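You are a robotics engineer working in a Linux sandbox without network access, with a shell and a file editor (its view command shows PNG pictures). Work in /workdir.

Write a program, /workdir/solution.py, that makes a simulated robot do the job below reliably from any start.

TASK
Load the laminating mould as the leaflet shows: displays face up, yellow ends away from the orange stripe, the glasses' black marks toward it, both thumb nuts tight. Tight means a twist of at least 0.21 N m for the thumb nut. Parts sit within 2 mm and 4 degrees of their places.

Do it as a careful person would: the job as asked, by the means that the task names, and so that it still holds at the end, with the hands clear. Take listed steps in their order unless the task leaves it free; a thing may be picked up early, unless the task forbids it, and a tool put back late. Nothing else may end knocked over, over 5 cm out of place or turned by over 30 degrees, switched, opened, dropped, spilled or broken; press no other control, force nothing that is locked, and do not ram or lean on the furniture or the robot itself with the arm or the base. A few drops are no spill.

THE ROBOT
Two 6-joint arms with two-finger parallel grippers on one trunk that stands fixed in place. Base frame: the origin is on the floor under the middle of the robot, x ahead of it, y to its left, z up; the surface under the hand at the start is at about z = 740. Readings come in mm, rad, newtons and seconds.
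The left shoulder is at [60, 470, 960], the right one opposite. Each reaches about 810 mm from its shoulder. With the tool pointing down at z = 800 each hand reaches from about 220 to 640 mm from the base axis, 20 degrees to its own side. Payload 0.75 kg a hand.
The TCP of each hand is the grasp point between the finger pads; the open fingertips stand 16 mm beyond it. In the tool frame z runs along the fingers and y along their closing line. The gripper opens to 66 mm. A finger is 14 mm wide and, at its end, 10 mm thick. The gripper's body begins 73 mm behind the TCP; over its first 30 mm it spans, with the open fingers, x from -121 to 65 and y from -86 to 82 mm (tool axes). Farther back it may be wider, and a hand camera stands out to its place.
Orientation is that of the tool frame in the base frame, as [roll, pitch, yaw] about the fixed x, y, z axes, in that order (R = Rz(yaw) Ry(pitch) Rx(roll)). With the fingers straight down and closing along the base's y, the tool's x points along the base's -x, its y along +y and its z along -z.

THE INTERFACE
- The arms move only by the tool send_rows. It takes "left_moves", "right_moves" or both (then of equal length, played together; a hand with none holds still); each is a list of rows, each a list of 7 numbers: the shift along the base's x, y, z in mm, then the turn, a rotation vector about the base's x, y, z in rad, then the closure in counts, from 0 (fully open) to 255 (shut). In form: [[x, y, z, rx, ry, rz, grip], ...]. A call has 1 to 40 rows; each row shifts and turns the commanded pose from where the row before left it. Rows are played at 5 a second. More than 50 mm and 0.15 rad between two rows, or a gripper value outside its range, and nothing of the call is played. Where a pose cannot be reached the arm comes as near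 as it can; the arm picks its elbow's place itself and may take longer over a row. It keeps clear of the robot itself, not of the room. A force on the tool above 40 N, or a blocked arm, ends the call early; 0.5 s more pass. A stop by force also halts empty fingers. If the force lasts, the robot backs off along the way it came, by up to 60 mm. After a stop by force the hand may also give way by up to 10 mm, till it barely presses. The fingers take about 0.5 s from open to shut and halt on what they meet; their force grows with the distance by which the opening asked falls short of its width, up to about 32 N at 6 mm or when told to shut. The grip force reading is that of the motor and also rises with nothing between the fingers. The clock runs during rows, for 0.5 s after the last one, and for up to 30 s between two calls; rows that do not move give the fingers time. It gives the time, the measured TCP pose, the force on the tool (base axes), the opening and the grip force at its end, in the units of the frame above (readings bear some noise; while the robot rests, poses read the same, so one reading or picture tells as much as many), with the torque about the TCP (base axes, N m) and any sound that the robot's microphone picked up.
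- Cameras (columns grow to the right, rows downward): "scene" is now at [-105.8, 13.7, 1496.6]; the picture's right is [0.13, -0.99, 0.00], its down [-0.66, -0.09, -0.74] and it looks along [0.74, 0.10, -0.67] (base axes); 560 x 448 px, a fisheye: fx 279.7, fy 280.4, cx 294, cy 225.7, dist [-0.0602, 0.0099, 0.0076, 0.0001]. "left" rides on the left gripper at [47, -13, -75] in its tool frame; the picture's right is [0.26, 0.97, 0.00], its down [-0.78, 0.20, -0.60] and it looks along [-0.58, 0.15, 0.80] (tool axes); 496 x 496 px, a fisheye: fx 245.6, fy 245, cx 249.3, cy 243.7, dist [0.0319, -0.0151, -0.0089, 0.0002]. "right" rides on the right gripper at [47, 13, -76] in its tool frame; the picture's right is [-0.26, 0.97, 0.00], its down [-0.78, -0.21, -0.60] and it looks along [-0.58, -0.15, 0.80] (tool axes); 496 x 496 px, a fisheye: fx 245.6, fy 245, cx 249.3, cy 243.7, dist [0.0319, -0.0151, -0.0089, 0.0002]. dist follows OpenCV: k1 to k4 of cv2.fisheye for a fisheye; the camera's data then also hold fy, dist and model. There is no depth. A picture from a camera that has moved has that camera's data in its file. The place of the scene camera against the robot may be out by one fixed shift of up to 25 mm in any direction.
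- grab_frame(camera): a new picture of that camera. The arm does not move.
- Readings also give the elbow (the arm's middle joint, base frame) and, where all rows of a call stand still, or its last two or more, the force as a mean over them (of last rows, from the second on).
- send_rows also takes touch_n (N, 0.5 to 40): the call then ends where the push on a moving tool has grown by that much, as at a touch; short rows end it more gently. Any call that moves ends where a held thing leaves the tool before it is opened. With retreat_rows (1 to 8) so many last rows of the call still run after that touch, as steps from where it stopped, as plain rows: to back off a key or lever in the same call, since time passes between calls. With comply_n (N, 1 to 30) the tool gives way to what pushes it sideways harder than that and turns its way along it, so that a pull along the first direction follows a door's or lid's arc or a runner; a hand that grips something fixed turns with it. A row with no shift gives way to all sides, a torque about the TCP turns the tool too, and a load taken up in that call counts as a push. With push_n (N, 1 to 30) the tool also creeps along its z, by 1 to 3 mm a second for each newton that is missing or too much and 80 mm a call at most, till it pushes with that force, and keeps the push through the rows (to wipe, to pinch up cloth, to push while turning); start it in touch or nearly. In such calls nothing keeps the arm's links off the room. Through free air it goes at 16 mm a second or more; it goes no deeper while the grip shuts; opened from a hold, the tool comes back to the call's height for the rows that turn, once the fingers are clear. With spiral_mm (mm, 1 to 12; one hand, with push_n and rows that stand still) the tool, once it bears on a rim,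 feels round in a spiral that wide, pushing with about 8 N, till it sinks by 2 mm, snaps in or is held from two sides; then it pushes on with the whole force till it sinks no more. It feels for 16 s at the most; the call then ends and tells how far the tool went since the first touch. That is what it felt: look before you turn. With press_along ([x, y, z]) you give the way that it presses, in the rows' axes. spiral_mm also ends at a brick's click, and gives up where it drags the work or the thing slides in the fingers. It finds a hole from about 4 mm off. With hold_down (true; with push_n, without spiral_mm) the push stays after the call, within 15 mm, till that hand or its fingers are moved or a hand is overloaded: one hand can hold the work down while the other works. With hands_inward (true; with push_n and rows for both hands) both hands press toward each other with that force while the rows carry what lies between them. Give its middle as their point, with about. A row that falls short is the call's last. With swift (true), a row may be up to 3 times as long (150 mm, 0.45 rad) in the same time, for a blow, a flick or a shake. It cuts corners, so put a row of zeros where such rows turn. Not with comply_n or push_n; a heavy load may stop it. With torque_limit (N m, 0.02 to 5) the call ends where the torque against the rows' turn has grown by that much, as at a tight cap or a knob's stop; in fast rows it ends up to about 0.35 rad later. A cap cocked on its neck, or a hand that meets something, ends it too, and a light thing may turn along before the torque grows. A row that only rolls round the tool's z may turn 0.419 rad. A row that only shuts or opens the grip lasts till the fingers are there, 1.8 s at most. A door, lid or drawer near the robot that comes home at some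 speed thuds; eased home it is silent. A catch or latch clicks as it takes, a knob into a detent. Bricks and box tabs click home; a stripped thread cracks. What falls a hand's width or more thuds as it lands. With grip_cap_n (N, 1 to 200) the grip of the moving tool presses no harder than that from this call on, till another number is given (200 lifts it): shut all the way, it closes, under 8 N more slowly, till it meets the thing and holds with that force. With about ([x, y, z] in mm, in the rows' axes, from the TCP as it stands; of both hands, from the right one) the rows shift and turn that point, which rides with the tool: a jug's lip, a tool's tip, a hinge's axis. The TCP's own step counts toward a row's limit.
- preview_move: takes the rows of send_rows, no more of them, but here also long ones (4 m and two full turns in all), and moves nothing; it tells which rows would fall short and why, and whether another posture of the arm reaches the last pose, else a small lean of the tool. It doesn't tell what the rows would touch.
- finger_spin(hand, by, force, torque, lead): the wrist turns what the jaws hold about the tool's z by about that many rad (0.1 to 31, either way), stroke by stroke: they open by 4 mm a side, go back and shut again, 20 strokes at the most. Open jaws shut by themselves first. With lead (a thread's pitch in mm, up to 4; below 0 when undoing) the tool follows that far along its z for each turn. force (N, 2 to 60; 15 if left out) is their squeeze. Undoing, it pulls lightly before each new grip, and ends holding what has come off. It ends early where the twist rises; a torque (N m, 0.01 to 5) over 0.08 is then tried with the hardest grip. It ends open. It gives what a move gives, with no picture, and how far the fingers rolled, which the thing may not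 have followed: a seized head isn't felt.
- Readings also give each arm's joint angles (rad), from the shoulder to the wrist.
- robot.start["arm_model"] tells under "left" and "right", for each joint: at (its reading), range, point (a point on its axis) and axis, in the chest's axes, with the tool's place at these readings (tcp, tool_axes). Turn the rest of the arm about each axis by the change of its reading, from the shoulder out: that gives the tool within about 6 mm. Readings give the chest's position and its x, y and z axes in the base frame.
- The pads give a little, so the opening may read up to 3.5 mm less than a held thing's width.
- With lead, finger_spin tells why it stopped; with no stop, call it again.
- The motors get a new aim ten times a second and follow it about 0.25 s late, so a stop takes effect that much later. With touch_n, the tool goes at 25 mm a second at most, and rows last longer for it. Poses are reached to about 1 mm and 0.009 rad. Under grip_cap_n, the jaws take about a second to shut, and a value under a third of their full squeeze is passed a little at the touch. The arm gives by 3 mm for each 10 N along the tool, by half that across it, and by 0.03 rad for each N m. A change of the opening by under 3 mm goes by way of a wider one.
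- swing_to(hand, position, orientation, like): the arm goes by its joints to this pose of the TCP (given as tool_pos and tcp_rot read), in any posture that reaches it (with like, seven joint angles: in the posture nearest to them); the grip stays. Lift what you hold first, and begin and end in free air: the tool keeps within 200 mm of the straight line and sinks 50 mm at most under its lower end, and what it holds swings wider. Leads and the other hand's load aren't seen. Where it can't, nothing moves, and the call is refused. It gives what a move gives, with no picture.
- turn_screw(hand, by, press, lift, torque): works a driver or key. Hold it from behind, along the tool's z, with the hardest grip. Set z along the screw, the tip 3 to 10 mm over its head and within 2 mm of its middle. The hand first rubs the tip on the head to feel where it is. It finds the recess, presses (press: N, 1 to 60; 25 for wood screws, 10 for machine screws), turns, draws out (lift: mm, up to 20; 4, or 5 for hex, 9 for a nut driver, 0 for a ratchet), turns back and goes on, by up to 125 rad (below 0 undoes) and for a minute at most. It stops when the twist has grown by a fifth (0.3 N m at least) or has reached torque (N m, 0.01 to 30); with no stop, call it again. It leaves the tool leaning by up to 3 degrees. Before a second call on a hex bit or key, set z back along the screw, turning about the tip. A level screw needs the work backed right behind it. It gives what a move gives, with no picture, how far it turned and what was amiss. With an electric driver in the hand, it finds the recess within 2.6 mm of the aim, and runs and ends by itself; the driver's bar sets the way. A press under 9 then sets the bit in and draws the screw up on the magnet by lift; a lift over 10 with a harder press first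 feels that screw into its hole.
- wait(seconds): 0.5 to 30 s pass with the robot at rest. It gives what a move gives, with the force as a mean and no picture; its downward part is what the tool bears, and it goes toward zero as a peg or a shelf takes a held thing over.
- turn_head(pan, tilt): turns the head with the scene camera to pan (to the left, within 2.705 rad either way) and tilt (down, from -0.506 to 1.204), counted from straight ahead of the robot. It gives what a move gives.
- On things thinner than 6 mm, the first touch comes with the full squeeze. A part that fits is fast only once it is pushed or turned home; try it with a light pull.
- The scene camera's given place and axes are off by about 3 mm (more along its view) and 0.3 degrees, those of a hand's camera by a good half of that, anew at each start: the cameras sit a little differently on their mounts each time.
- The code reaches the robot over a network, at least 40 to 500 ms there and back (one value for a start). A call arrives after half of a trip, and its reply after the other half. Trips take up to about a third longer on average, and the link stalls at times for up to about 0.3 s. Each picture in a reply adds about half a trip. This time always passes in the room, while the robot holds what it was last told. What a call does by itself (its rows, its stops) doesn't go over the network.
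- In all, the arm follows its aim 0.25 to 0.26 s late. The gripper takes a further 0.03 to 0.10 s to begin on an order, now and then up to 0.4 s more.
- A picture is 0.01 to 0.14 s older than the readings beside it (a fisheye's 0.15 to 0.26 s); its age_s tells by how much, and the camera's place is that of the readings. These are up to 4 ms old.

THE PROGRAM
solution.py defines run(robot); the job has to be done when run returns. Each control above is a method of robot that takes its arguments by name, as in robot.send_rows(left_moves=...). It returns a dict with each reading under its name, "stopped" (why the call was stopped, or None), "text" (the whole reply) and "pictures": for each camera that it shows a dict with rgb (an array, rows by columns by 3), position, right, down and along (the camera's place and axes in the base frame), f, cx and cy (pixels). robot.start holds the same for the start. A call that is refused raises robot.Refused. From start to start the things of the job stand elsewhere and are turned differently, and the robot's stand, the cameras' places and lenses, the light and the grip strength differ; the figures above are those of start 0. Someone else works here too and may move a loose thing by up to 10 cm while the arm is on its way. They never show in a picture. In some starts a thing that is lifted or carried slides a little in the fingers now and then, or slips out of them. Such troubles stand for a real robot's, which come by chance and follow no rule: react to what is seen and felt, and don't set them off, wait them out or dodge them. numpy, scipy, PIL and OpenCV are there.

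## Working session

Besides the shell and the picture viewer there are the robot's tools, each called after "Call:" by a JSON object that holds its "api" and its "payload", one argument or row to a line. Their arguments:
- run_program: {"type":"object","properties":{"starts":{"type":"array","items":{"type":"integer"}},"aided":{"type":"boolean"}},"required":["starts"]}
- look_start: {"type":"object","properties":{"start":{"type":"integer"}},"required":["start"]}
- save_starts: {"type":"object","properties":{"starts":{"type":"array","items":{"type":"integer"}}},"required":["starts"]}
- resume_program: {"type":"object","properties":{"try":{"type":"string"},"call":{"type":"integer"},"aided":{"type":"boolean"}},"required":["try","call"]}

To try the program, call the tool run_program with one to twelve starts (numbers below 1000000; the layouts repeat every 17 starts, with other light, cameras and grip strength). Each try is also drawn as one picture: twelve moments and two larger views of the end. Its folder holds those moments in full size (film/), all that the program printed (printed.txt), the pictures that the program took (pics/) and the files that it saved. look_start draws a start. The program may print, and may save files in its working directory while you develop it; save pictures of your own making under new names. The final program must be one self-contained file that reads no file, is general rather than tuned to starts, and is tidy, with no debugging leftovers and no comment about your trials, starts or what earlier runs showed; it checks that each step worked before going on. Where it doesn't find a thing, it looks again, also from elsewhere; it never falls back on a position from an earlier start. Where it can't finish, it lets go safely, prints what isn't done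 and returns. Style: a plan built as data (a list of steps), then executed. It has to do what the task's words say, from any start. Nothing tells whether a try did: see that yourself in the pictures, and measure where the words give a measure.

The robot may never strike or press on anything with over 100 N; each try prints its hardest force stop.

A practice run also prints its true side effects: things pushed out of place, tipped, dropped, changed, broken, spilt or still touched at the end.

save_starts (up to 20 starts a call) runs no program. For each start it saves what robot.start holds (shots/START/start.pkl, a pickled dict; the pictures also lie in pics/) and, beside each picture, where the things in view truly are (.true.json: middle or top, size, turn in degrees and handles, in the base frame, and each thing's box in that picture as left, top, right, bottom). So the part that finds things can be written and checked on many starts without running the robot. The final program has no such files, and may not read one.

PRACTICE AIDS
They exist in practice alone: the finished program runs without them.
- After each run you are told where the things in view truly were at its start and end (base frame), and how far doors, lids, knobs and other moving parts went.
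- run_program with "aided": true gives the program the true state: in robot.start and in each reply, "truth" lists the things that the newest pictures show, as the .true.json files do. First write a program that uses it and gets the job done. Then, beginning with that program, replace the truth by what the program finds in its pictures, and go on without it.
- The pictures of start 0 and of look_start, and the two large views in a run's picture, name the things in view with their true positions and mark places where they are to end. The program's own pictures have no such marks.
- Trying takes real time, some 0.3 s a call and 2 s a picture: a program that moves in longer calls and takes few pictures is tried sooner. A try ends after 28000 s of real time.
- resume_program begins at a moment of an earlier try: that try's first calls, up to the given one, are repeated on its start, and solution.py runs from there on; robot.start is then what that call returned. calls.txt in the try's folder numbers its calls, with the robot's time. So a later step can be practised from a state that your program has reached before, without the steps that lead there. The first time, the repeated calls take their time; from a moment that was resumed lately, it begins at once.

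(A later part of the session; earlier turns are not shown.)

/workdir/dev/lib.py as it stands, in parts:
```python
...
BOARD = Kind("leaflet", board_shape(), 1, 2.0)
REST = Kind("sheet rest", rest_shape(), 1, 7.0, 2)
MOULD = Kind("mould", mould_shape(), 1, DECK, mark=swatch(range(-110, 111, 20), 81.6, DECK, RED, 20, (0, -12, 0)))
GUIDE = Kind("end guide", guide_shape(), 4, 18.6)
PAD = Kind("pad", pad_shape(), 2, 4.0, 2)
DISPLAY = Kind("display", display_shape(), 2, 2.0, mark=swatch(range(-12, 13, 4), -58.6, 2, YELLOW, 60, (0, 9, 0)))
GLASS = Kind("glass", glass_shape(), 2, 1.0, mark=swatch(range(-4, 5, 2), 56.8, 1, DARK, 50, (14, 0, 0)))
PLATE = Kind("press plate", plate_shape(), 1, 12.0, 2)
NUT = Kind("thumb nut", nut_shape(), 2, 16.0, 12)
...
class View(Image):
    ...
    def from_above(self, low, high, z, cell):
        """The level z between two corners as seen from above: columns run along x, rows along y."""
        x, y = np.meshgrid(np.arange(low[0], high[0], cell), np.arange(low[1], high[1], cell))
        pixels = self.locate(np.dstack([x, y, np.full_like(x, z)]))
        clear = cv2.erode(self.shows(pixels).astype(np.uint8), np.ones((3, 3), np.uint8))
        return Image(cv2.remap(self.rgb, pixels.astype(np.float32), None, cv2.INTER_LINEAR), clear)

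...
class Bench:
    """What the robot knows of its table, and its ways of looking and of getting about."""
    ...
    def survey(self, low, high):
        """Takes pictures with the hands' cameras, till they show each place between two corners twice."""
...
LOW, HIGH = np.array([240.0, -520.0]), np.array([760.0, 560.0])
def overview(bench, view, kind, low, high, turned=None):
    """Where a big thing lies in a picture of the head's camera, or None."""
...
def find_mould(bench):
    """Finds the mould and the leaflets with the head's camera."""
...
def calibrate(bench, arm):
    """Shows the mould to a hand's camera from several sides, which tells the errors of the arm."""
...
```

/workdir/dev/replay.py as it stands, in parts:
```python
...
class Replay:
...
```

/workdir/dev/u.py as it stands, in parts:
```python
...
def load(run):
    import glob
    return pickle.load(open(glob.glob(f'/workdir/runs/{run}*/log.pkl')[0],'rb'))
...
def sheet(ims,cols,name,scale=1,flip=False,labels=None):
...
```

View /workdir/pics/a.png

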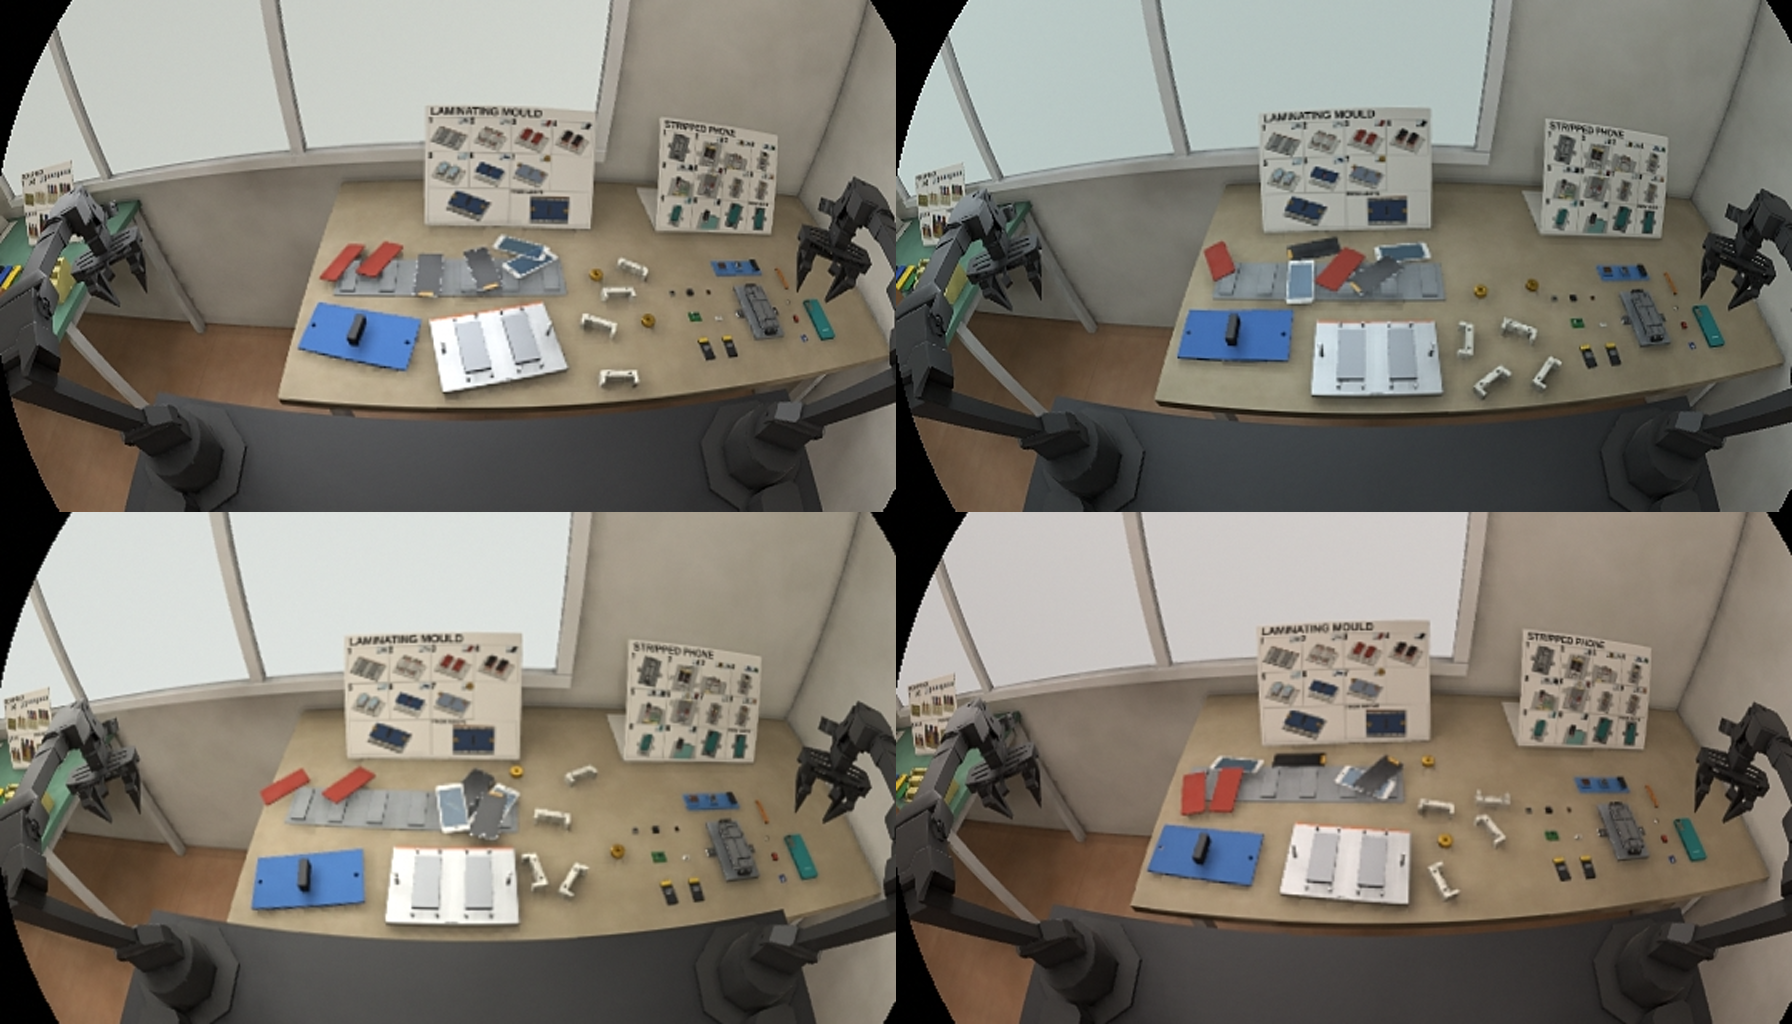

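Call:
{"api": "run_program", "payload": {
  "starts": [1,2,3,4,5,7,8,10,11,12,13,16],
  "aided": true
}}

```text
start 1: the program ran to its end; ended at 163 s after 64 calls; force stops 0; side effects: none; picture: runs/012_start1/film.png
truly, at the start (base frame, mm): laminating mould middle [376.0, 135.0, 766.0], turned -90.0 degrees; end guide middle [367.0, -129.0, 751.0], turned 163.0 degrees; end guide middle [309.0, -55.0, 751.0], turned -164.0 degrees; end guide middle [606.0, -86.0, 751.0], turned -44.0 degrees; end guide middle [524.0, -125.0, 751.0], turned -67.0 degrees; silicone pad middle [537.0, 432.0, 753.0], turned 161.0 degrees; silicone pad middle [587.0, 86.0, 752.0], turned 63.0 degrees; bare display middle [661.0, 383.0, 741.0], turned -176.0 degrees; bare display middle [533.0, 211.0, 754.0], turned -27.0 degrees; cover glass middle [634.0, 354.0, 749.0], turned -68.0 degrees; cover glass middle [551.0, 183.0, 752.0], turned 81.0 degrees; press plate middle [381.0, 405.0, 759.0], turned -82.0 degrees; thumb nut middle [627.0, -163.0, 748.0], turned 90.0 degrees; thumb nut middle [431.0, -72.0, 748.0], turned -176.0 degrees; sheet rest middle [563.0, 250.0, 745.0], turned -90.0 degrees; battery cell middle [345.0, -305.0, 743.0], turned -84.0 degrees
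truly, at the end (base frame, mm): laminating mould middle [376.0, 135.0, 766.0], turned -90.0 degrees; end guide middle [367.0, -129.0, 751.0], turned 163.0 degrees; end guide middle [309.0, -55.0, 751.0], turned -164.0 degrees; end guide middle [606.0, -86.0, 751.0], turned -44.0 degrees; end guide middle [524.0, -125.0, 751.0], turned -67.0 degrees; silicone pad middle [537.0, 432.0, 753.0], turned 161.0 degrees; silicone pad middle [587.0, 86.0, 752.0], turned 63.0 degrees; bare display middle [661.0, 383.0, 741.0], turned -176.0 degrees; bare display middle [533.0, 211.0, 754.0], turned -27.0 degrees; cover glass middle [634.0, 354.0, 749.0], turned -68.0 degrees; cover glass middle [551.0, 183.0, 752.0], turned 81.0 degrees; press plate middle [381.0, 405.0, 759.0], turned -82.0 degrees; thumb nut middle [627.0, -163.0, 748.0], turned 90.0 degrees; thumb nut middle [431.0, -72.0, 748.0], turned -176.0 degrees; sheet rest middle [563.0, 250.0, 745.0], turned -90.0 degrees; mould leaflet middle [819.0, 175.0, 873.0], turned -90.0 degrees

start 2: the program ran to its end; ended at 168 s after 65 calls; force stops 0; side effects: none; picture: runs/012_start2/film.png
truly, at the start (base frame, mm): laminating mould middle [364.0, 21.0, 766.0], turned -93.0 degrees; end guide middle [422.0, -205.0, 751.0], turned -1.0 degrees; end guide middle [317.0, -197.0, 751.0], turned 159.0 degrees; end guide middle [563.0, -282.0, 751.0], turned 143.0 degrees; end guide middle [392.0, -288.0, 751.0], turned -147.0 degrees; silicone pad middle [526.0, 388.0, 753.0], turned 87.0 degrees; silicone pad middle [648.0, 302.0, 749.0], turned 153.0 degrees; bare display middle [525.0, 31.0, 752.0], turned 165.0 degrees; bare display middle [615.0, 4.0, 752.0], turned -36.0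 degrees; cover glass middle [545.0, 285.0, 752.0], turned -77.0 degrees; cover glass middle [590.0, -83.0, 752.0], turned 88.0 degrees; press plate middle [328.0, 329.0, 759.0], turned -92.0 degrees; thumb nut middle [481.0, -153.0, 748.0], turned 51.0 degrees; thumb nut middle [621.0, -151.0, 748.0], turned 45.0 degrees; sheet rest middle [563.0, 150.0, 745.0], turned -90.0 degrees; battery cell middle [345.0, -405.0, 743.0], turned -84.0 degrees
truly, at the end (base frame, mm): laminating mould middle [364.0, 21.0, 766.0], turned -93.0 degrees; end guide middle [422.0, -205.0, 751.0], turned -1.0 degrees; end guide middle [317.0, -197.0, 751.0], turned 159.0 degrees; end guide middle [563.0, -282.0, 751.0], turned 143.0 degrees; end guide middle [392.0, -288.0, 751.0], turned -147.0 degrees; silicone pad middle [526.0, 388.0, 753.0], turned 87.0 degrees; silicone pad middle [648.0, 302.0, 749.0], turned 153.0 degrees; bare display middle [525.0, 31.0, 752.0], turned 165.0 degrees; bare display middle [615.0, 4.0, 752.0], turned -36.0 degrees; cover glass middle [545.0, 285.0, 752.0], turned -77.0 degrees; cover glass middle [590.0, -83.0, 752.0], turned 88.0 degrees; press plate middle [328.0, 329.0, 759.0], turned -92.0 degrees; thumb nut middle [481.0, -153.0, 748.0], turned 51.0 degrees; thumb nut middle [621.0, -151.0, 748.0], turned 45.0 degrees; sheet rest middle [563.0, 150.0, 745.0], turned -90.0 degrees; battery cell middle [345.0, -470.0, 743.0], turned -90.0 degrees

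start 3: the program ran to its end; ended at 172 s after 66 calls; force stops 0; side effects: none; picture: runs/012_start3/film.png
truly, at the start (base frame, mm): laminating mould middle [357.0, 159.0, 766.0], turned -85.0 degrees; end guide middle [335.0, -58.0, 751.0], turned 91.0 degrees; end guide middle [353.0, -213.0, 751.0], turned 153.0 degrees; end guide middle [503.0, -117.0, 751.0], turned 151.0 degrees; end guide middle [658.0, -86.0, 751.0], turned -125.0 degrees; silicone pad middle [555.0, 492.0, 750.0], turned 63.0 degrees; silicone pad middle [633.0, 365.0, 750.0], turned -112.0 degrees; bare display middle [557.0, 87.0, 754.0], turned -77.0 degrees; bare display middle [623.0, 244.0, 750.0], turned 122.0 degrees; cover glass middle [618.0, 196.0, 752.0], turned 171.0 degrees; cover glass middle [563.0, 108.0, 752.0], turned -26.0 degrees; press plate middle [375.0, 439.0, 759.0], turned -75.0 degrees; thumb nut middle [489.0, -213.0, 748.0], turned -97.0 degrees; thumb nut middle [435.0, -46.0, 748.0], turned -46.0 degrees; sheet rest middle [557.0, 234.0, 745.0], turned -90.0 degrees; battery cell middle [345.0, -305.0, 743.0], turned -84.0 degrees
truly, at the end (base frame, mm): laminating mould middle [357.0, 159.0, 766.0], turned -85.0 degrees; end guide middle [335.0, -58.0, 751.0], turned 91.0 degrees; end guide middle [353.0, -213.0, 751.0], turned 153.0 degrees; end guide middle [503.0, -117.0, 751.0], turned 151.0 degrees; end guide middle [658.0, -86.0, 751.0], turned -125.0 degrees; silicone pad middle [555.0, 492.0, 750.0], turned 63.0 degrees; silicone pad middle [633.0, 365.0, 750.0], turned -112.0 degrees; bare display middle [557.0, 87.0, 754.0], turned -77.0 degrees; bare display middle [623.0, 244.0, 750.0], turned 122.0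 degrees; cover glass middle [618.0, 196.0, 752.0], turned 171.0 degrees; cover glass middle [563.0, 108.0, 752.0], turned -26.0 degrees; press plate middle [375.0, 439.0, 759.0], turned -75.0 degrees; thumb nut middle [489.0, -213.0, 748.0], turned -97.0 degrees; thumb nut middle [435.0, -46.0, 748.0], turned -46.0 degrees; sheet rest middle [557.0, 234.0, 745.0], turned -90.0 degrees; battery cell middle [345.0, -370.0, 743.0], turned -90.0 degrees

start 4: the program ran to its end; ended at 193 s after 65 calls; force stops 0; side effects: none; picture: runs/012_start4/film.png
truly, at the start (base frame, mm): laminating mould middle [364.0, 34.0, 766.0], turned -86.0 degrees; end guide middle [326.0, -245.0, 751.0], turned 162.0 degrees; end guide middle [442.0, -170.0, 751.0], turned 74.0 degrees; end guide middle [405.0, -305.0, 751.0], turned 179.0 degrees; end guide middle [520.0, -191.0, 751.0], turned 100.0 degrees; silicone pad middle [513.0, 130.0, 753.0], turned 6.0 degrees; silicone pad middle [640.0, 289.0, 749.0], turned 23.0 degrees; bare display middle [566.0, 238.0, 752.0], turned 64.0 degrees; bare display middle [593.0, 58.0, 752.0], turned 143.0 degrees; cover glass middle [617.0, 267.0, 756.0], turned 43.0 degrees; cover glass middle [585.0, -21.0, 753.0], turned 65.0 degrees; press plate middle [341.0, 335.0, 759.0], turned -94.0 degrees; thumb nut middle [629.0, -264.0, 748.0], turned 134.0 degrees; thumb nut middle [608.0, -153.0, 748.0], turned -178.0 degrees; sheet rest middle [555.0, 173.0, 745.0], turned -93.0 degrees
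truly, at the end (base frame, mm): laminating mould middle [364.0, 34.0, 766.0], turned -86.0 degrees; end guide middle [326.0, -245.0, 751.0], turned 162.0 degrees; end guide middle [442.0, -170.0, 751.0], turned 74.0 degrees; end guide middle [405.0, -305.0, 751.0], turned 179.0 degrees; end guide middle [520.0, -191.0, 751.0], turned 100.0 degrees; silicone pad middle [513.0, 130.0, 753.0], turned 6.0 degrees; silicone pad middle [640.0, 289.0, 749.0], turned 23.0 degrees; bare display middle [566.0, 238.0, 752.0], turned 64.0 degrees; bare display middle [593.0, 58.0, 752.0], turned 143.0 degrees; cover glass middle [617.0, 267.0, 756.0], turned 43.0 degrees; cover glass middle [585.0, -21.0, 753.0], turned 65.0 degrees; press plate middle [341.0, 335.0, 759.0], turned -94.0 degrees; thumb nut middle [629.0, -264.0, 748.0], turned 134.0 degrees; thumb nut middle [608.0, -153.0, 748.0], turned -178.0 degrees; sheet rest middle [555.0, 173.0, 745.0], turned -93.0 degrees; mould leaflet middle [820.0, 100.0, 873.0], turned -90.0 degrees

start 5: the program ran to its end; ended at 171 s after 67 calls; force stops 0; side effects: none; picture: runs/012_start5/film.png
truly, at the start (base frame, mm): laminating mould middle [374.0, -105.0, 766.0], turned -99.0 degrees; end guide middle [332.0, -345.0, 751.0], turned -169.0 degrees; end guide middle [322.0, -416.0, 751.0], turned -3.0 degrees; end guide middle [465.0, -419.0, 751.0], turned 93.0 degrees; end guide middle [492.0, -323.0, 751.0], turned 149.0 degrees; silicone pad middle [595.0, 248.0, 752.0], turned -83.0 degrees; silicone pad middle [605.0, 161.0, 752.0], turned -95.0 degrees; bare display middle [605.0, -216.0, 752.0], turned 79.0 degrees; bare display middle [562.0, -97.0, 754.0], turned -178.0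 degrees; cover glass middle [625.0, -155.0, 755.0], turned 35.0 degrees; cover glass middle [627.0, -115.0, 752.0], turned 55.0 degrees; press plate middle [423.0, 167.0, 759.0], turned -94.0 degrees; thumb nut middle [316.0, -285.0, 748.0], turned 136.0 degrees; thumb nut middle [620.0, -320.0, 748.0], turned -135.0 degrees; battery cell middle [345.0, -505.0, 743.0], turned -84.0 degrees; main board middle [435.0, -505.0, 743.0], turned -90.0 degrees
truly, at the end (base frame, mm): laminating mould middle [374.0, -105.0, 766.0], turned -99.0 degrees; end guide middle [332.0, -345.0, 751.0], turned -169.0 degrees; end guide middle [322.0, -416.0, 751.0], turned -3.0 degrees; end guide middle [465.0, -419.0, 751.0], turned 93.0 degrees; end guide middle [492.0, -323.0, 751.0], turned 149.0 degrees; silicone pad middle [595.0, 248.0, 752.0], turned -83.0 degrees; silicone pad middle [605.0, 161.0, 752.0], turned -95.0 degrees; bare display middle [605.0, -216.0, 752.0], turned 79.0 degrees; bare display middle [562.0, -97.0, 754.0], turned -178.0 degrees; cover glass middle [625.0, -155.0, 755.0], turned 35.0 degrees; cover glass middle [627.0, -115.0, 752.0], turned 55.0 degrees; press plate middle [423.0, 167.0, 759.0], turned -94.0 degrees; thumb nut middle [316.0, -285.0, 748.0], turned 136.0 degrees; thumb nut middle [620.0, -320.0, 748.0], turned -135.0 degrees; battery cell middle [345.0, -570.0, 743.0], turned -90.0 degrees; battery cell middle [345.0, -505.0, 743.0], turned -84.0 degrees

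start 7: the program ran to its end; ended at 183 s after 66 calls; force stops 0; side effects: none; picture: runs/012_start7/film.png
truly, at the start (base frame, mm): laminating mould middle [390.0, 7.0, 766.0], turned -91.0 degrees; end guide middle [293.0, -204.0, 751.0], turned -85.0 degrees; end guide middle [702.0, -166.0, 751.0], turned -172.0 degrees; end guide middle [474.0, -275.0, 751.0], turned 1.0 degrees; end guide middle [368.0, -305.0, 751.0], turned 111.0 degrees; silicone pad middle [568.0, 398.0, 749.0], turned 124.0 degrees; silicone pad middle [592.0, 298.0, 753.0], turned -169.0 degrees; bare display middle [667.0, 109.0, 741.0], turned 179.0 degrees; bare display middle [564.0, 9.0, 754.0], turned -21.0 degrees; cover glass middle [547.0, 283.0, 754.0], turned -134.0 degrees; cover glass middle [544.0, -39.0, 752.0], turned 0.0 degrees; press plate middle [342.0, 270.0, 759.0], turned -84.0 degrees; thumb nut middle [590.0, -235.0, 748.0], turned -46.0 degrees; thumb nut middle [528.0, -223.0, 748.0], turned -90.0 degrees; sheet rest middle [552.0, 127.0, 745.0], turned -90.0 degrees
truly, at the end (base frame, mm): laminating mould middle [390.0, 7.0, 766.0], turned -91.0 degrees; end guide middle [293.0, -204.0, 751.0], turned -85.0 degrees; end guide middle [702.0, -166.0, 751.0], turned -172.0 degrees; end guide middle [474.0, -275.0, 751.0], turned 1.0 degrees; end guide middle [368.0, -305.0, 751.0], turned 111.0 degrees; silicone pad middle [568.0, 398.0, 749.0], turned 124.0 degrees; silicone pad middle [592.0, 298.0, 753.0], turned -169.0 degrees; bare display middle [667.0, 109.0, 741.0], turned 179.0 degrees; bare display middle [564.0, 9.0, 754.0], turned -21.0 degrees; cover glass middle [547.0, 283.0, 754.0], turned -134.0 degrees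; cover glass middle [544.0, -39.0, 752.0], turned 0.0 degrees; press plate middle [342.0, 270.0, 759.0], turned -84.0 degrees; thumb nut middle [590.0, -235.0, 748.0], turned -46.0 degrees; thumb nut middle [528.0, -223.0, 748.0], turned -90.0 degrees; sheet rest middle [552.0, 127.0, 745.0], turned -90.0 degrees; mould leaflet middle [821.0, 91.0, 873.0], turned -90.0 degrees

start 8: the program ran to its end; ended at 155 s after 64 calls; force stops 0; side effects: none; picture: runs/012_start8/film.png
truly, at the start (base frame, mm): laminating mould middle [364.0, -91.0, 766.0], turned -87.0 degrees; end guide middle [636.0, -284.0, 751.0], turned 168.0 degrees; end guide middle [409.0, -378.0, 751.0], turned -141.0 degrees; end guide middle [444.0, -287.0, 751.0], turned -87.0 degrees; end guide middle [738.0, -338.0, 751.0], turned 15.0 degrees; silicone pad middle [617.0, 315.0, 749.0], turned -95.0 degrees; silicone pad middle [590.0, 220.0, 752.0], turned 101.0 degrees; bare display middle [668.0, 122.0, 741.0], turned 12.0 degrees; bare display middle [609.0, -127.0, 749.0], turned 117.0 degrees; cover glass middle [520.0, 172.0, 752.0], turned 121.0 degrees; cover glass middle [543.0, 57.0, 752.0], turned 93.0 degrees; press plate middle [356.0, 222.0, 759.0], turned 84.0 degrees; thumb nut middle [517.0, -276.0, 748.0], turned 90.0 degrees; thumb nut middle [379.0, -282.0, 748.0], turned 67.0 degrees; zoom camera middle [505.0, -465.0, 744.0], turned -90.0 degrees; main board middle [435.0, -505.0, 743.0], turned -90.0 degrees
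truly, at the end (base frame, mm): laminating mould middle [364.0, -91.0, 766.0], turned -87.0 degrees; end guide middle [636.0, -284.0, 751.0], turned 168.0 degrees; end guide middle [409.0, -378.0, 751.0], turned -141.0 degrees; end guide middle [444.0, -287.0, 751.0], turned -87.0 degrees; end guide middle [738.0, -338.0, 751.0], turned 15.0 degrees; silicone pad middle [617.0, 315.0, 749.0], turned -95.0 degrees; silicone pad middle [590.0, 220.0, 752.0], turned 101.0 degrees; bare display middle [668.0, 122.0, 741.0], turned 12.0 degrees; bare display middle [609.0, -127.0, 749.0], turned 117.0 degrees; cover glass middle [520.0, 172.0, 752.0], turned 121.0 degrees; cover glass middle [543.0, 57.0, 752.0], turned 93.0 degrees; press plate middle [356.0, 222.0, 759.0], turned 84.0 degrees; thumb nut middle [517.0, -276.0, 748.0], turned 90.0 degrees; thumb nut middle [379.0, -282.0, 748.0], turned 67.0 degrees; battery cell middle [345.0, -570.0, 743.0], turned -90.0 degrees; battery cell middle [345.0, -505.0, 743.0], turned -84.0 degrees

start 10: the program ran to its end; ended at 168 s after 64 calls; force stops 0; side effects: none; picture: runs/012_start10/film.png
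truly, at the start (base frame, mm): laminating mould middle [357.0, 35.0, 766.0], turned -87.0 degrees; end guide middle [317.0, -313.0, 751.0], turned 102.0 degrees; end guide middle [350.0, -174.0, 751.0], turned 96.0 degrees; end guide middle [519.0, -138.0, 751.0], turned -179.0 degrees; end guide middle [516.0, -297.0, 751.0], turned 121.0 degrees; silicone pad middle [545.0, 394.0, 753.0], turned -95.0 degrees; silicone pad middle [612.0, 291.0, 750.0], turned 76.0 degrees; bare display middle [591.0, 6.0, 749.0], turned -33.0 degrees; bare display middle [593.0, 163.0, 751.0], turned 119.0 degrees; cover glass middle [637.0, 261.0, 741.0], turned -174.0 degrees; cover glass middle [597.0, 137.0, 749.0], turned -106.0 degrees; press plate middle [357.0, 307.0, 759.0], turned 90.0 degrees; thumb nut middle [614.0, -208.0, 748.0], turned 105.0 degrees; thumb nut middle [446.0, -250.0, 748.0], turned 120.0 degrees; sheet rest middle [534.0, 169.0, 745.0], turned -93.0 degrees; battery cell middle [345.0, -405.0, 743.0], turned -84.0 degrees
truly, at the end (base frame, mm): laminating mould middle [357.0, 35.0, 766.0], turned -87.0 degrees; end guide middle [317.0, -313.0, 751.0], turned 102.0 degrees; end guide middle [350.0, -174.0, 751.0], turned 96.0 degrees; end guide middle [519.0, -138.0, 751.0], turned -179.0 degrees; end guide middle [516.0, -297.0, 751.0], turned 121.0 degrees; silicone pad middle [545.0, 394.0, 753.0], turned -95.0 degrees; silicone pad middle [612.0, 291.0, 750.0], turned 76.0 degrees; bare display middle [591.0, 6.0, 749.0], turned -33.0 degrees; bare display middle [593.0, 163.0, 751.0], turned 119.0 degrees; cover glass middle [637.0, 261.0, 741.0], turned -174.0 degrees; cover glass middle [597.0, 137.0, 749.0], turned -106.0 degrees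; press plate middle [357.0, 307.0, 759.0], turned 90.0 degrees; thumb nut middle [614.0, -208.0, 748.0], turned 105.0 degrees; thumb nut middle [446.0, -250.0, 748.0], turned 120.0 degrees; battery cell middle [345.0, -470.0, 743.0], turned -90.0 degrees; earpiece middle [425.0, -470.0, 743.0], turned -96.0 degrees

start 11: the program ran to its end; ended at 166 s after 65 calls; force stops 0; side effects: none; picture: runs/012_start11/film.png
truly, at the start (base frame, mm): laminating mould middle [366.0, 38.0, 766.0], turned -90.0 degrees; end guide middle [628.0, -338.0, 751.0], turned -59.0 degrees; end guide middle [492.0, -167.0, 751.0], turned 108.0 degrees; end guide middle [398.0, -281.0, 751.0], turned 117.0 degrees; end guide middle [301.0, -269.0, 751.0], turned -1.0 degrees; silicone pad middle [648.0, 418.0, 748.0], turned -92.0 degrees; silicone pad middle [618.0, 283.0, 752.0], turned 101.0 degrees; bare display middle [580.0, -46.0, 752.0], turned -4.0 degrees; bare display middle [515.0, 151.0, 752.0], turned -174.0 degrees; cover glass middle [646.0, 224.0, 750.0], turned 92.0 degrees; cover glass middle [610.0, 36.0, 751.0], turned 97.0 degrees; press plate middle [395.0, 299.0, 759.0], turned -88.0 degrees; thumb nut middle [683.0, -178.0, 748.0], turned -105.0 degrees; thumb nut middle [329.0, -162.0, 748.0], turned -158.0 degrees; sheet rest middle [563.0, 150.0, 745.0], turned -90.0 degrees; battery cell middle [345.0, -405.0, 743.0], turned -84.0 degrees
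truly, at the end (base frame, mm): laminating mould middle [366.0, 38.0, 766.0], turned -90.0 degrees; end guide middle [628.0, -338.0, 751.0], turned -59.0 degrees; end guide middle [492.0, -167.0, 751.0], turned 108.0 degrees; end guide middle [398.0, -281.0, 751.0], turned 117.0 degrees; end guide middle [301.0, -269.0, 751.0], turned -1.0 degrees; silicone pad middle [648.0, 418.0, 748.0], turned -92.0 degrees; silicone pad middle [618.0, 283.0, 752.0], turned 101.0 degrees; bare display middle [580.0, -46.0, 752.0], turned -4.0 degrees; bare display middle [515.0, 151.0, 752.0], turned -174.0 degrees; cover glass middle [646.0, 224.0, 750.0], turned 92.0 degrees; cover glass middle [610.0, 36.0, 751.0], turned 97.0 degrees; press plate middle [395.0, 299.0, 759.0], turned -88.0 degrees; thumb nut middle [683.0, -178.0, 748.0], turned -105.0 degrees; thumb nut middle [329.0, -162.0, 748.0], turned -158.0 degrees; sheet rest middle [563.0, 150.0, 745.0], turned -90.0 degrees; mould leaflet middle [819.0, 75.0, 873.0], turned -90.0 degrees

start 12: the program ran to its end; ended at 165 s after 64 calls; force stops 0; side effects: none; picture: runs/012_start12/film.png
truly, at the start (base frame, mm): laminating mould middle [365.0, 31.0, 766.0], turned -91.0 degrees; end guide middle [314.0, -183.0, 751.0], turned -179.0 degrees; end guide middle [408.0, -301.0, 751.0], turned -50.0 degrees; end guide middle [410.0, -184.0, 751.0], turned 82.0 degrees; end guide middle [541.0, -284.0, 751.0], turned 127.0 degrees; silicone pad middle [554.0, 403.0, 750.0], turned 79.0 degrees; silicone pad middle [631.0, 293.0, 751.0], turned 80.0 degrees; bare display middle [516.0, 220.0, 750.0], turned 70.0 degrees; bare display middle [625.0, 67.0, 752.0], turned 49.0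 degrees; cover glass middle [585.0, 60.0, 754.0], turned -7.0 degrees; cover glass middle [657.0, -89.0, 743.0], turned -176.0 degrees; press plate middle [335.0, 326.0, 759.0], turned -104.0 degrees; thumb nut middle [672.0, -256.0, 748.0], turned -114.0 degrees; thumb nut middle [493.0, -206.0, 748.0], turned -158.0 degrees; sheet rest middle [575.0, 149.0, 745.0], turned -89.0 degrees; battery cell middle [345.0, -405.0, 743.0], turned -84.0 degrees
truly, at the end (base frame, mm): laminating mould middle [365.0, 31.0, 766.0], turned -91.0 degrees; end guide middle [314.0, -183.0, 751.0], turned -179.0 degrees; end guide middle [408.0, -301.0, 751.0], turned -50.0 degrees; end guide middle [410.0, -184.0, 751.0], turned 82.0 degrees; end guide middle [541.0, -284.0, 751.0], turned 127.0 degrees; silicone pad middle [554.0, 403.0, 750.0], turned 79.0 degrees; silicone pad middle [631.0, 293.0, 751.0], turned 80.0 degrees; bare display middle [516.0, 220.0, 750.0], turned 70.0 degrees; bare display middle [625.0, 67.0, 752.0], turned 49.0 degrees; cover glass middle [585.0, 60.0, 754.0], turned -7.0 degrees; cover glass middle [657.0, -89.0, 743.0], turned -176.0 degrees; press plate middle [335.0, 326.0, 759.0], turned -104.0 degrees; thumb nut middle [493.0, -206.0, 748.0], turned -158.0 degrees; battery cell middle [345.0, -470.0, 743.0], turned -90.0 degrees; earpiece middle [425.0, -470.0, 743.0], turned -96.0 degrees; battery cell middle [345.0, -405.0, 743.0], turned -84.0 degrees

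start 13: the program ran to its end; ended at 149 s after 63 calls; force stops 0; side effects: none; picture: runs/012_start13/film.png
truly, at the start (base frame, mm): laminating mould middle [327.0, 70.0, 766.0], turned -88.0 degrees; end guide middle [303.0, -110.0, 751.0], turned -84.0 degrees; end guide middle [315.0, -231.0, 751.0], turned 177.0 degrees; end guide middle [571.0, -116.0, 751.0], turned 141.0 degrees; end guide middle [515.0, -217.0, 751.0], turned -56.0 degrees; silicone pad middle [569.0, 427.0, 753.0], turned 87.0 degrees; silicone pad middle [517.0, 338.0, 753.0], turned -92.0 degrees; bare display middle [549.0, 4.0, 750.0], turned -97.0 degrees; bare display middle [507.0, 121.0, 752.0], turned -64.0 degrees; cover glass middle [501.0, 229.0, 752.0], turned 45.0 degrees; cover glass middle [503.0, 18.0, 754.0], turned 97.0 degrees; press plate middle [295.0, 372.0, 759.0], turned -83.0 degrees; thumb nut middle [616.0, 161.0, 748.0], turned 149.0 degrees; thumb nut middle [483.0, -130.0, 748.0], turned 144.0 degrees; sheet rest middle [508.0, 204.0, 745.0], turned -94.0 degrees; main board middle [385.0, -355.0, 743.0], turned -90.0 degrees
truly, at the end (base frame, mm): laminating mould middle [327.0, 70.0, 766.0], turned -88.0 degrees; end guide middle [303.0, -110.0, 751.0], turned -84.0 degrees; end guide middle [315.0, -231.0, 751.0], turned 177.0 degrees; end guide middle [571.0, -116.0, 751.0], turned 141.0 degrees; end guide middle [515.0, -217.0, 751.0], turned -56.0 degrees; silicone pad middle [569.0, 427.0, 753.0], turned 87.0 degrees; silicone pad middle [517.0, 338.0, 753.0], turned -92.0 degrees; bare display middle [549.0, 4.0, 750.0], turned -97.0 degrees; bare display middle [507.0, 121.0, 752.0], turned -64.0 degrees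; cover glass middle [501.0, 229.0, 752.0], turned 45.0 degrees; cover glass middle [503.0, 18.0, 754.0], turned 97.0 degrees; press plate middle [295.0, 372.0, 759.0], turned -83.0 degrees; thumb nut middle [616.0, 161.0, 748.0], turned 149.0 degrees; thumb nut middle [483.0, -130.0, 748.0], turned 144.0 degrees; sheet rest middle [508.0, 204.0, 745.0], turned -94.0 degrees; battery cell middle [295.0, -420.0, 743.0], turned -90.0 degrees

start 16: the program ran to its end; ended at 164 s after 66 calls; force stops 0; side effects: none; picture: runs/012_start16/film.png
truly, at the start (base frame, mm): laminating mould middle [380.0, 25.0, 766.0], turned -90.0 degrees; end guide middle [301.0, -177.0, 751.0], turned 169.0 degrees; end guide middle [443.0, -147.0, 751.0], turned 22.0 degrees; end guide middle [589.0, -216.0, 751.0], turned 75.0 degrees; end guide middle [507.0, -272.0, 751.0], turned 117.0 degrees; silicone pad middle [609.0, 433.0, 745.0], turned 90.0 degrees; silicone pad middle [547.0, 72.0, 755.0], turned -21.0 degrees; bare display middle [627.0, -35.0, 752.0], turned -174.0 degrees; bare display middle [636.0, 186.0, 750.0], turned 118.0 degrees; cover glass middle [562.0, 147.0, 753.0], turned -178.0 degrees; cover glass middle [632.0, 110.0, 752.0], turned -106.0 degrees; press plate middle [386.0, 325.0, 759.0], turned 108.0 degrees; thumb nut middle [651.0, -225.0, 748.0], turned -133.0 degrees; thumb nut middle [440.0, -209.0, 748.0], turned -83.0 degrees
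truly, at the end (base frame, mm): laminating mould middle [380.0, 25.0, 766.0], turned -90.0 degrees; end guide middle [301.0, -177.0, 751.0], turned 169.0 degrees; end guide middle [443.0, -147.0, 751.0], turned 22.0 degrees; end guide middle [589.0, -216.0, 751.0], turned 75.0 degrees; end guide middle [507.0, -272.0, 751.0], turned 117.0 degrees; silicone pad middle [609.0, 433.0, 745.0], turned 90.0 degrees; silicone pad middle [547.0, 72.0, 755.0], turned -21.0 degrees; bare display middle [627.0, -35.0, 752.0], turned -174.0 degrees; bare display middle [636.0, 186.0, 750.0], turned 118.0 degrees; cover glass middle [562.0, 147.0, 753.0], turned -178.0 degrees; cover glass middle [632.0, 110.0, 752.0], turned -106.0 degrees; press plate middle [386.0, 325.0, 759.0], turned 108.0 degrees; thumb nut middle [651.0, -225.0, 748.0], turned -133.0 degrees; thumb nut middle [440.0, -209.0, 748.0], turned -83.0 degrees; sheet rest middle [576.0, 156.0, 745.0], turned -88.0 degrees; mould leaflet middle [830.0, 58.0, 873.0], turned -89.0 degrees
```

```bash
cd /workdir/dev && cat > cache.py <<'E'
"""cached survey states: B,scene,views=load_state(i)"""
import pickle,glob,sys,time,numpy as np
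import lib
from lib import *
from replay import Replay,End,fmt
lib.note=lambda *a:None
KINDS=[BOARD,REST,MOULD,GUIDE,PAD,DISPLAY,GLASS,PLATE,NUT]
class P(pickle.Pickler):
    def persistent_id(s,o):
        if isinstance(o,Replay): return ('robot',)
        for k in KINDS:
            if o is k: return ('kind',k.name)
            if o is k.shape: return ('shape',k.name)
class U(pickle.Unpickler):
    def persistent_load(s,p):
        if p[0]=='robot': return None
        k=[k for k in KINDS if k.name==p[1]][0]
        return k if p[0]=='kind' else k.shape
def run_of(i): return glob.glob(f'/workdir/runs/01[12]_start{i}')[0].split('/')[-1]
def load_state(i): return U(open(f'/workdir/cache/{i}.pkl','rb')).load()
if __name__=='__main__':
  for i in map(int,sys.argv[1:]):
    t=time.process_time(); R=Replay(run_of(i)); B=Bench(R); v=find_mould(B); cv=[]
    for a in B.arms: cv+=calibrate(B,a)
    B.board=overview(B,v,BOARD,np.array([600.0, -600.0]), np.array([900.0, 600.0]), (-1.72, -1.42))
    V=B.survey(LOW,HIGH)
    truth={}
    for n,kw,r in R.full:
        for x in r.get('truth',[]): truth[(x['name'],tuple(x['centre']))]=x
    for a in B.arms: a.reply=None
    P(open(f'/workdir/cache/{i}.pkl','wb')).dump((B,v,cv,V,list(truth.values()))); print(i,len(cv),len(V),round(time.process_time()-t,1))
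E
mkdir -p ../cache; export OMP_NUM_THREADS=1 OPENBLAS_NUM_THREADS=1; (python cache.py 0 1 2 3 4 5 6 7 & python cache.py 8 9 10 11 12 13 15 16; wait)
```

```text
8 10 18 9.0
9 10 17 8.5
10 10 18 9.3
11 10 18 9.5
12 10 18 8.7
13 10 18 9.3
15 10 18 8.2
16 10 18 9.1
0 10 18 10.9
1 10 18 8.1
2 10 18 9.0
3 10 18 8.7
4 10 18 10.4
5 10 18 8.5
6 10 18 11.4
7 10 18 8.3
```

```bash
cd /workdir/dev && cat > t21.py <<'E'
from cache import *; from u import sheet
B,v,cv,V,tr=load_state(int(sys.argv[1]))
ims=[]
for w in V:
    im=w.from_above(np.array([250,-450]),np.array([800,560]),750,2.0); a=im.rgb.copy(); a[im.clear==0]//=4; ims.append(a.transpose(1,0,2)[::-1,::-1])
sheet(ims,4,'a',labels=range(len(ims)))
E
python t21.py 9
```

```text
(no output)
```

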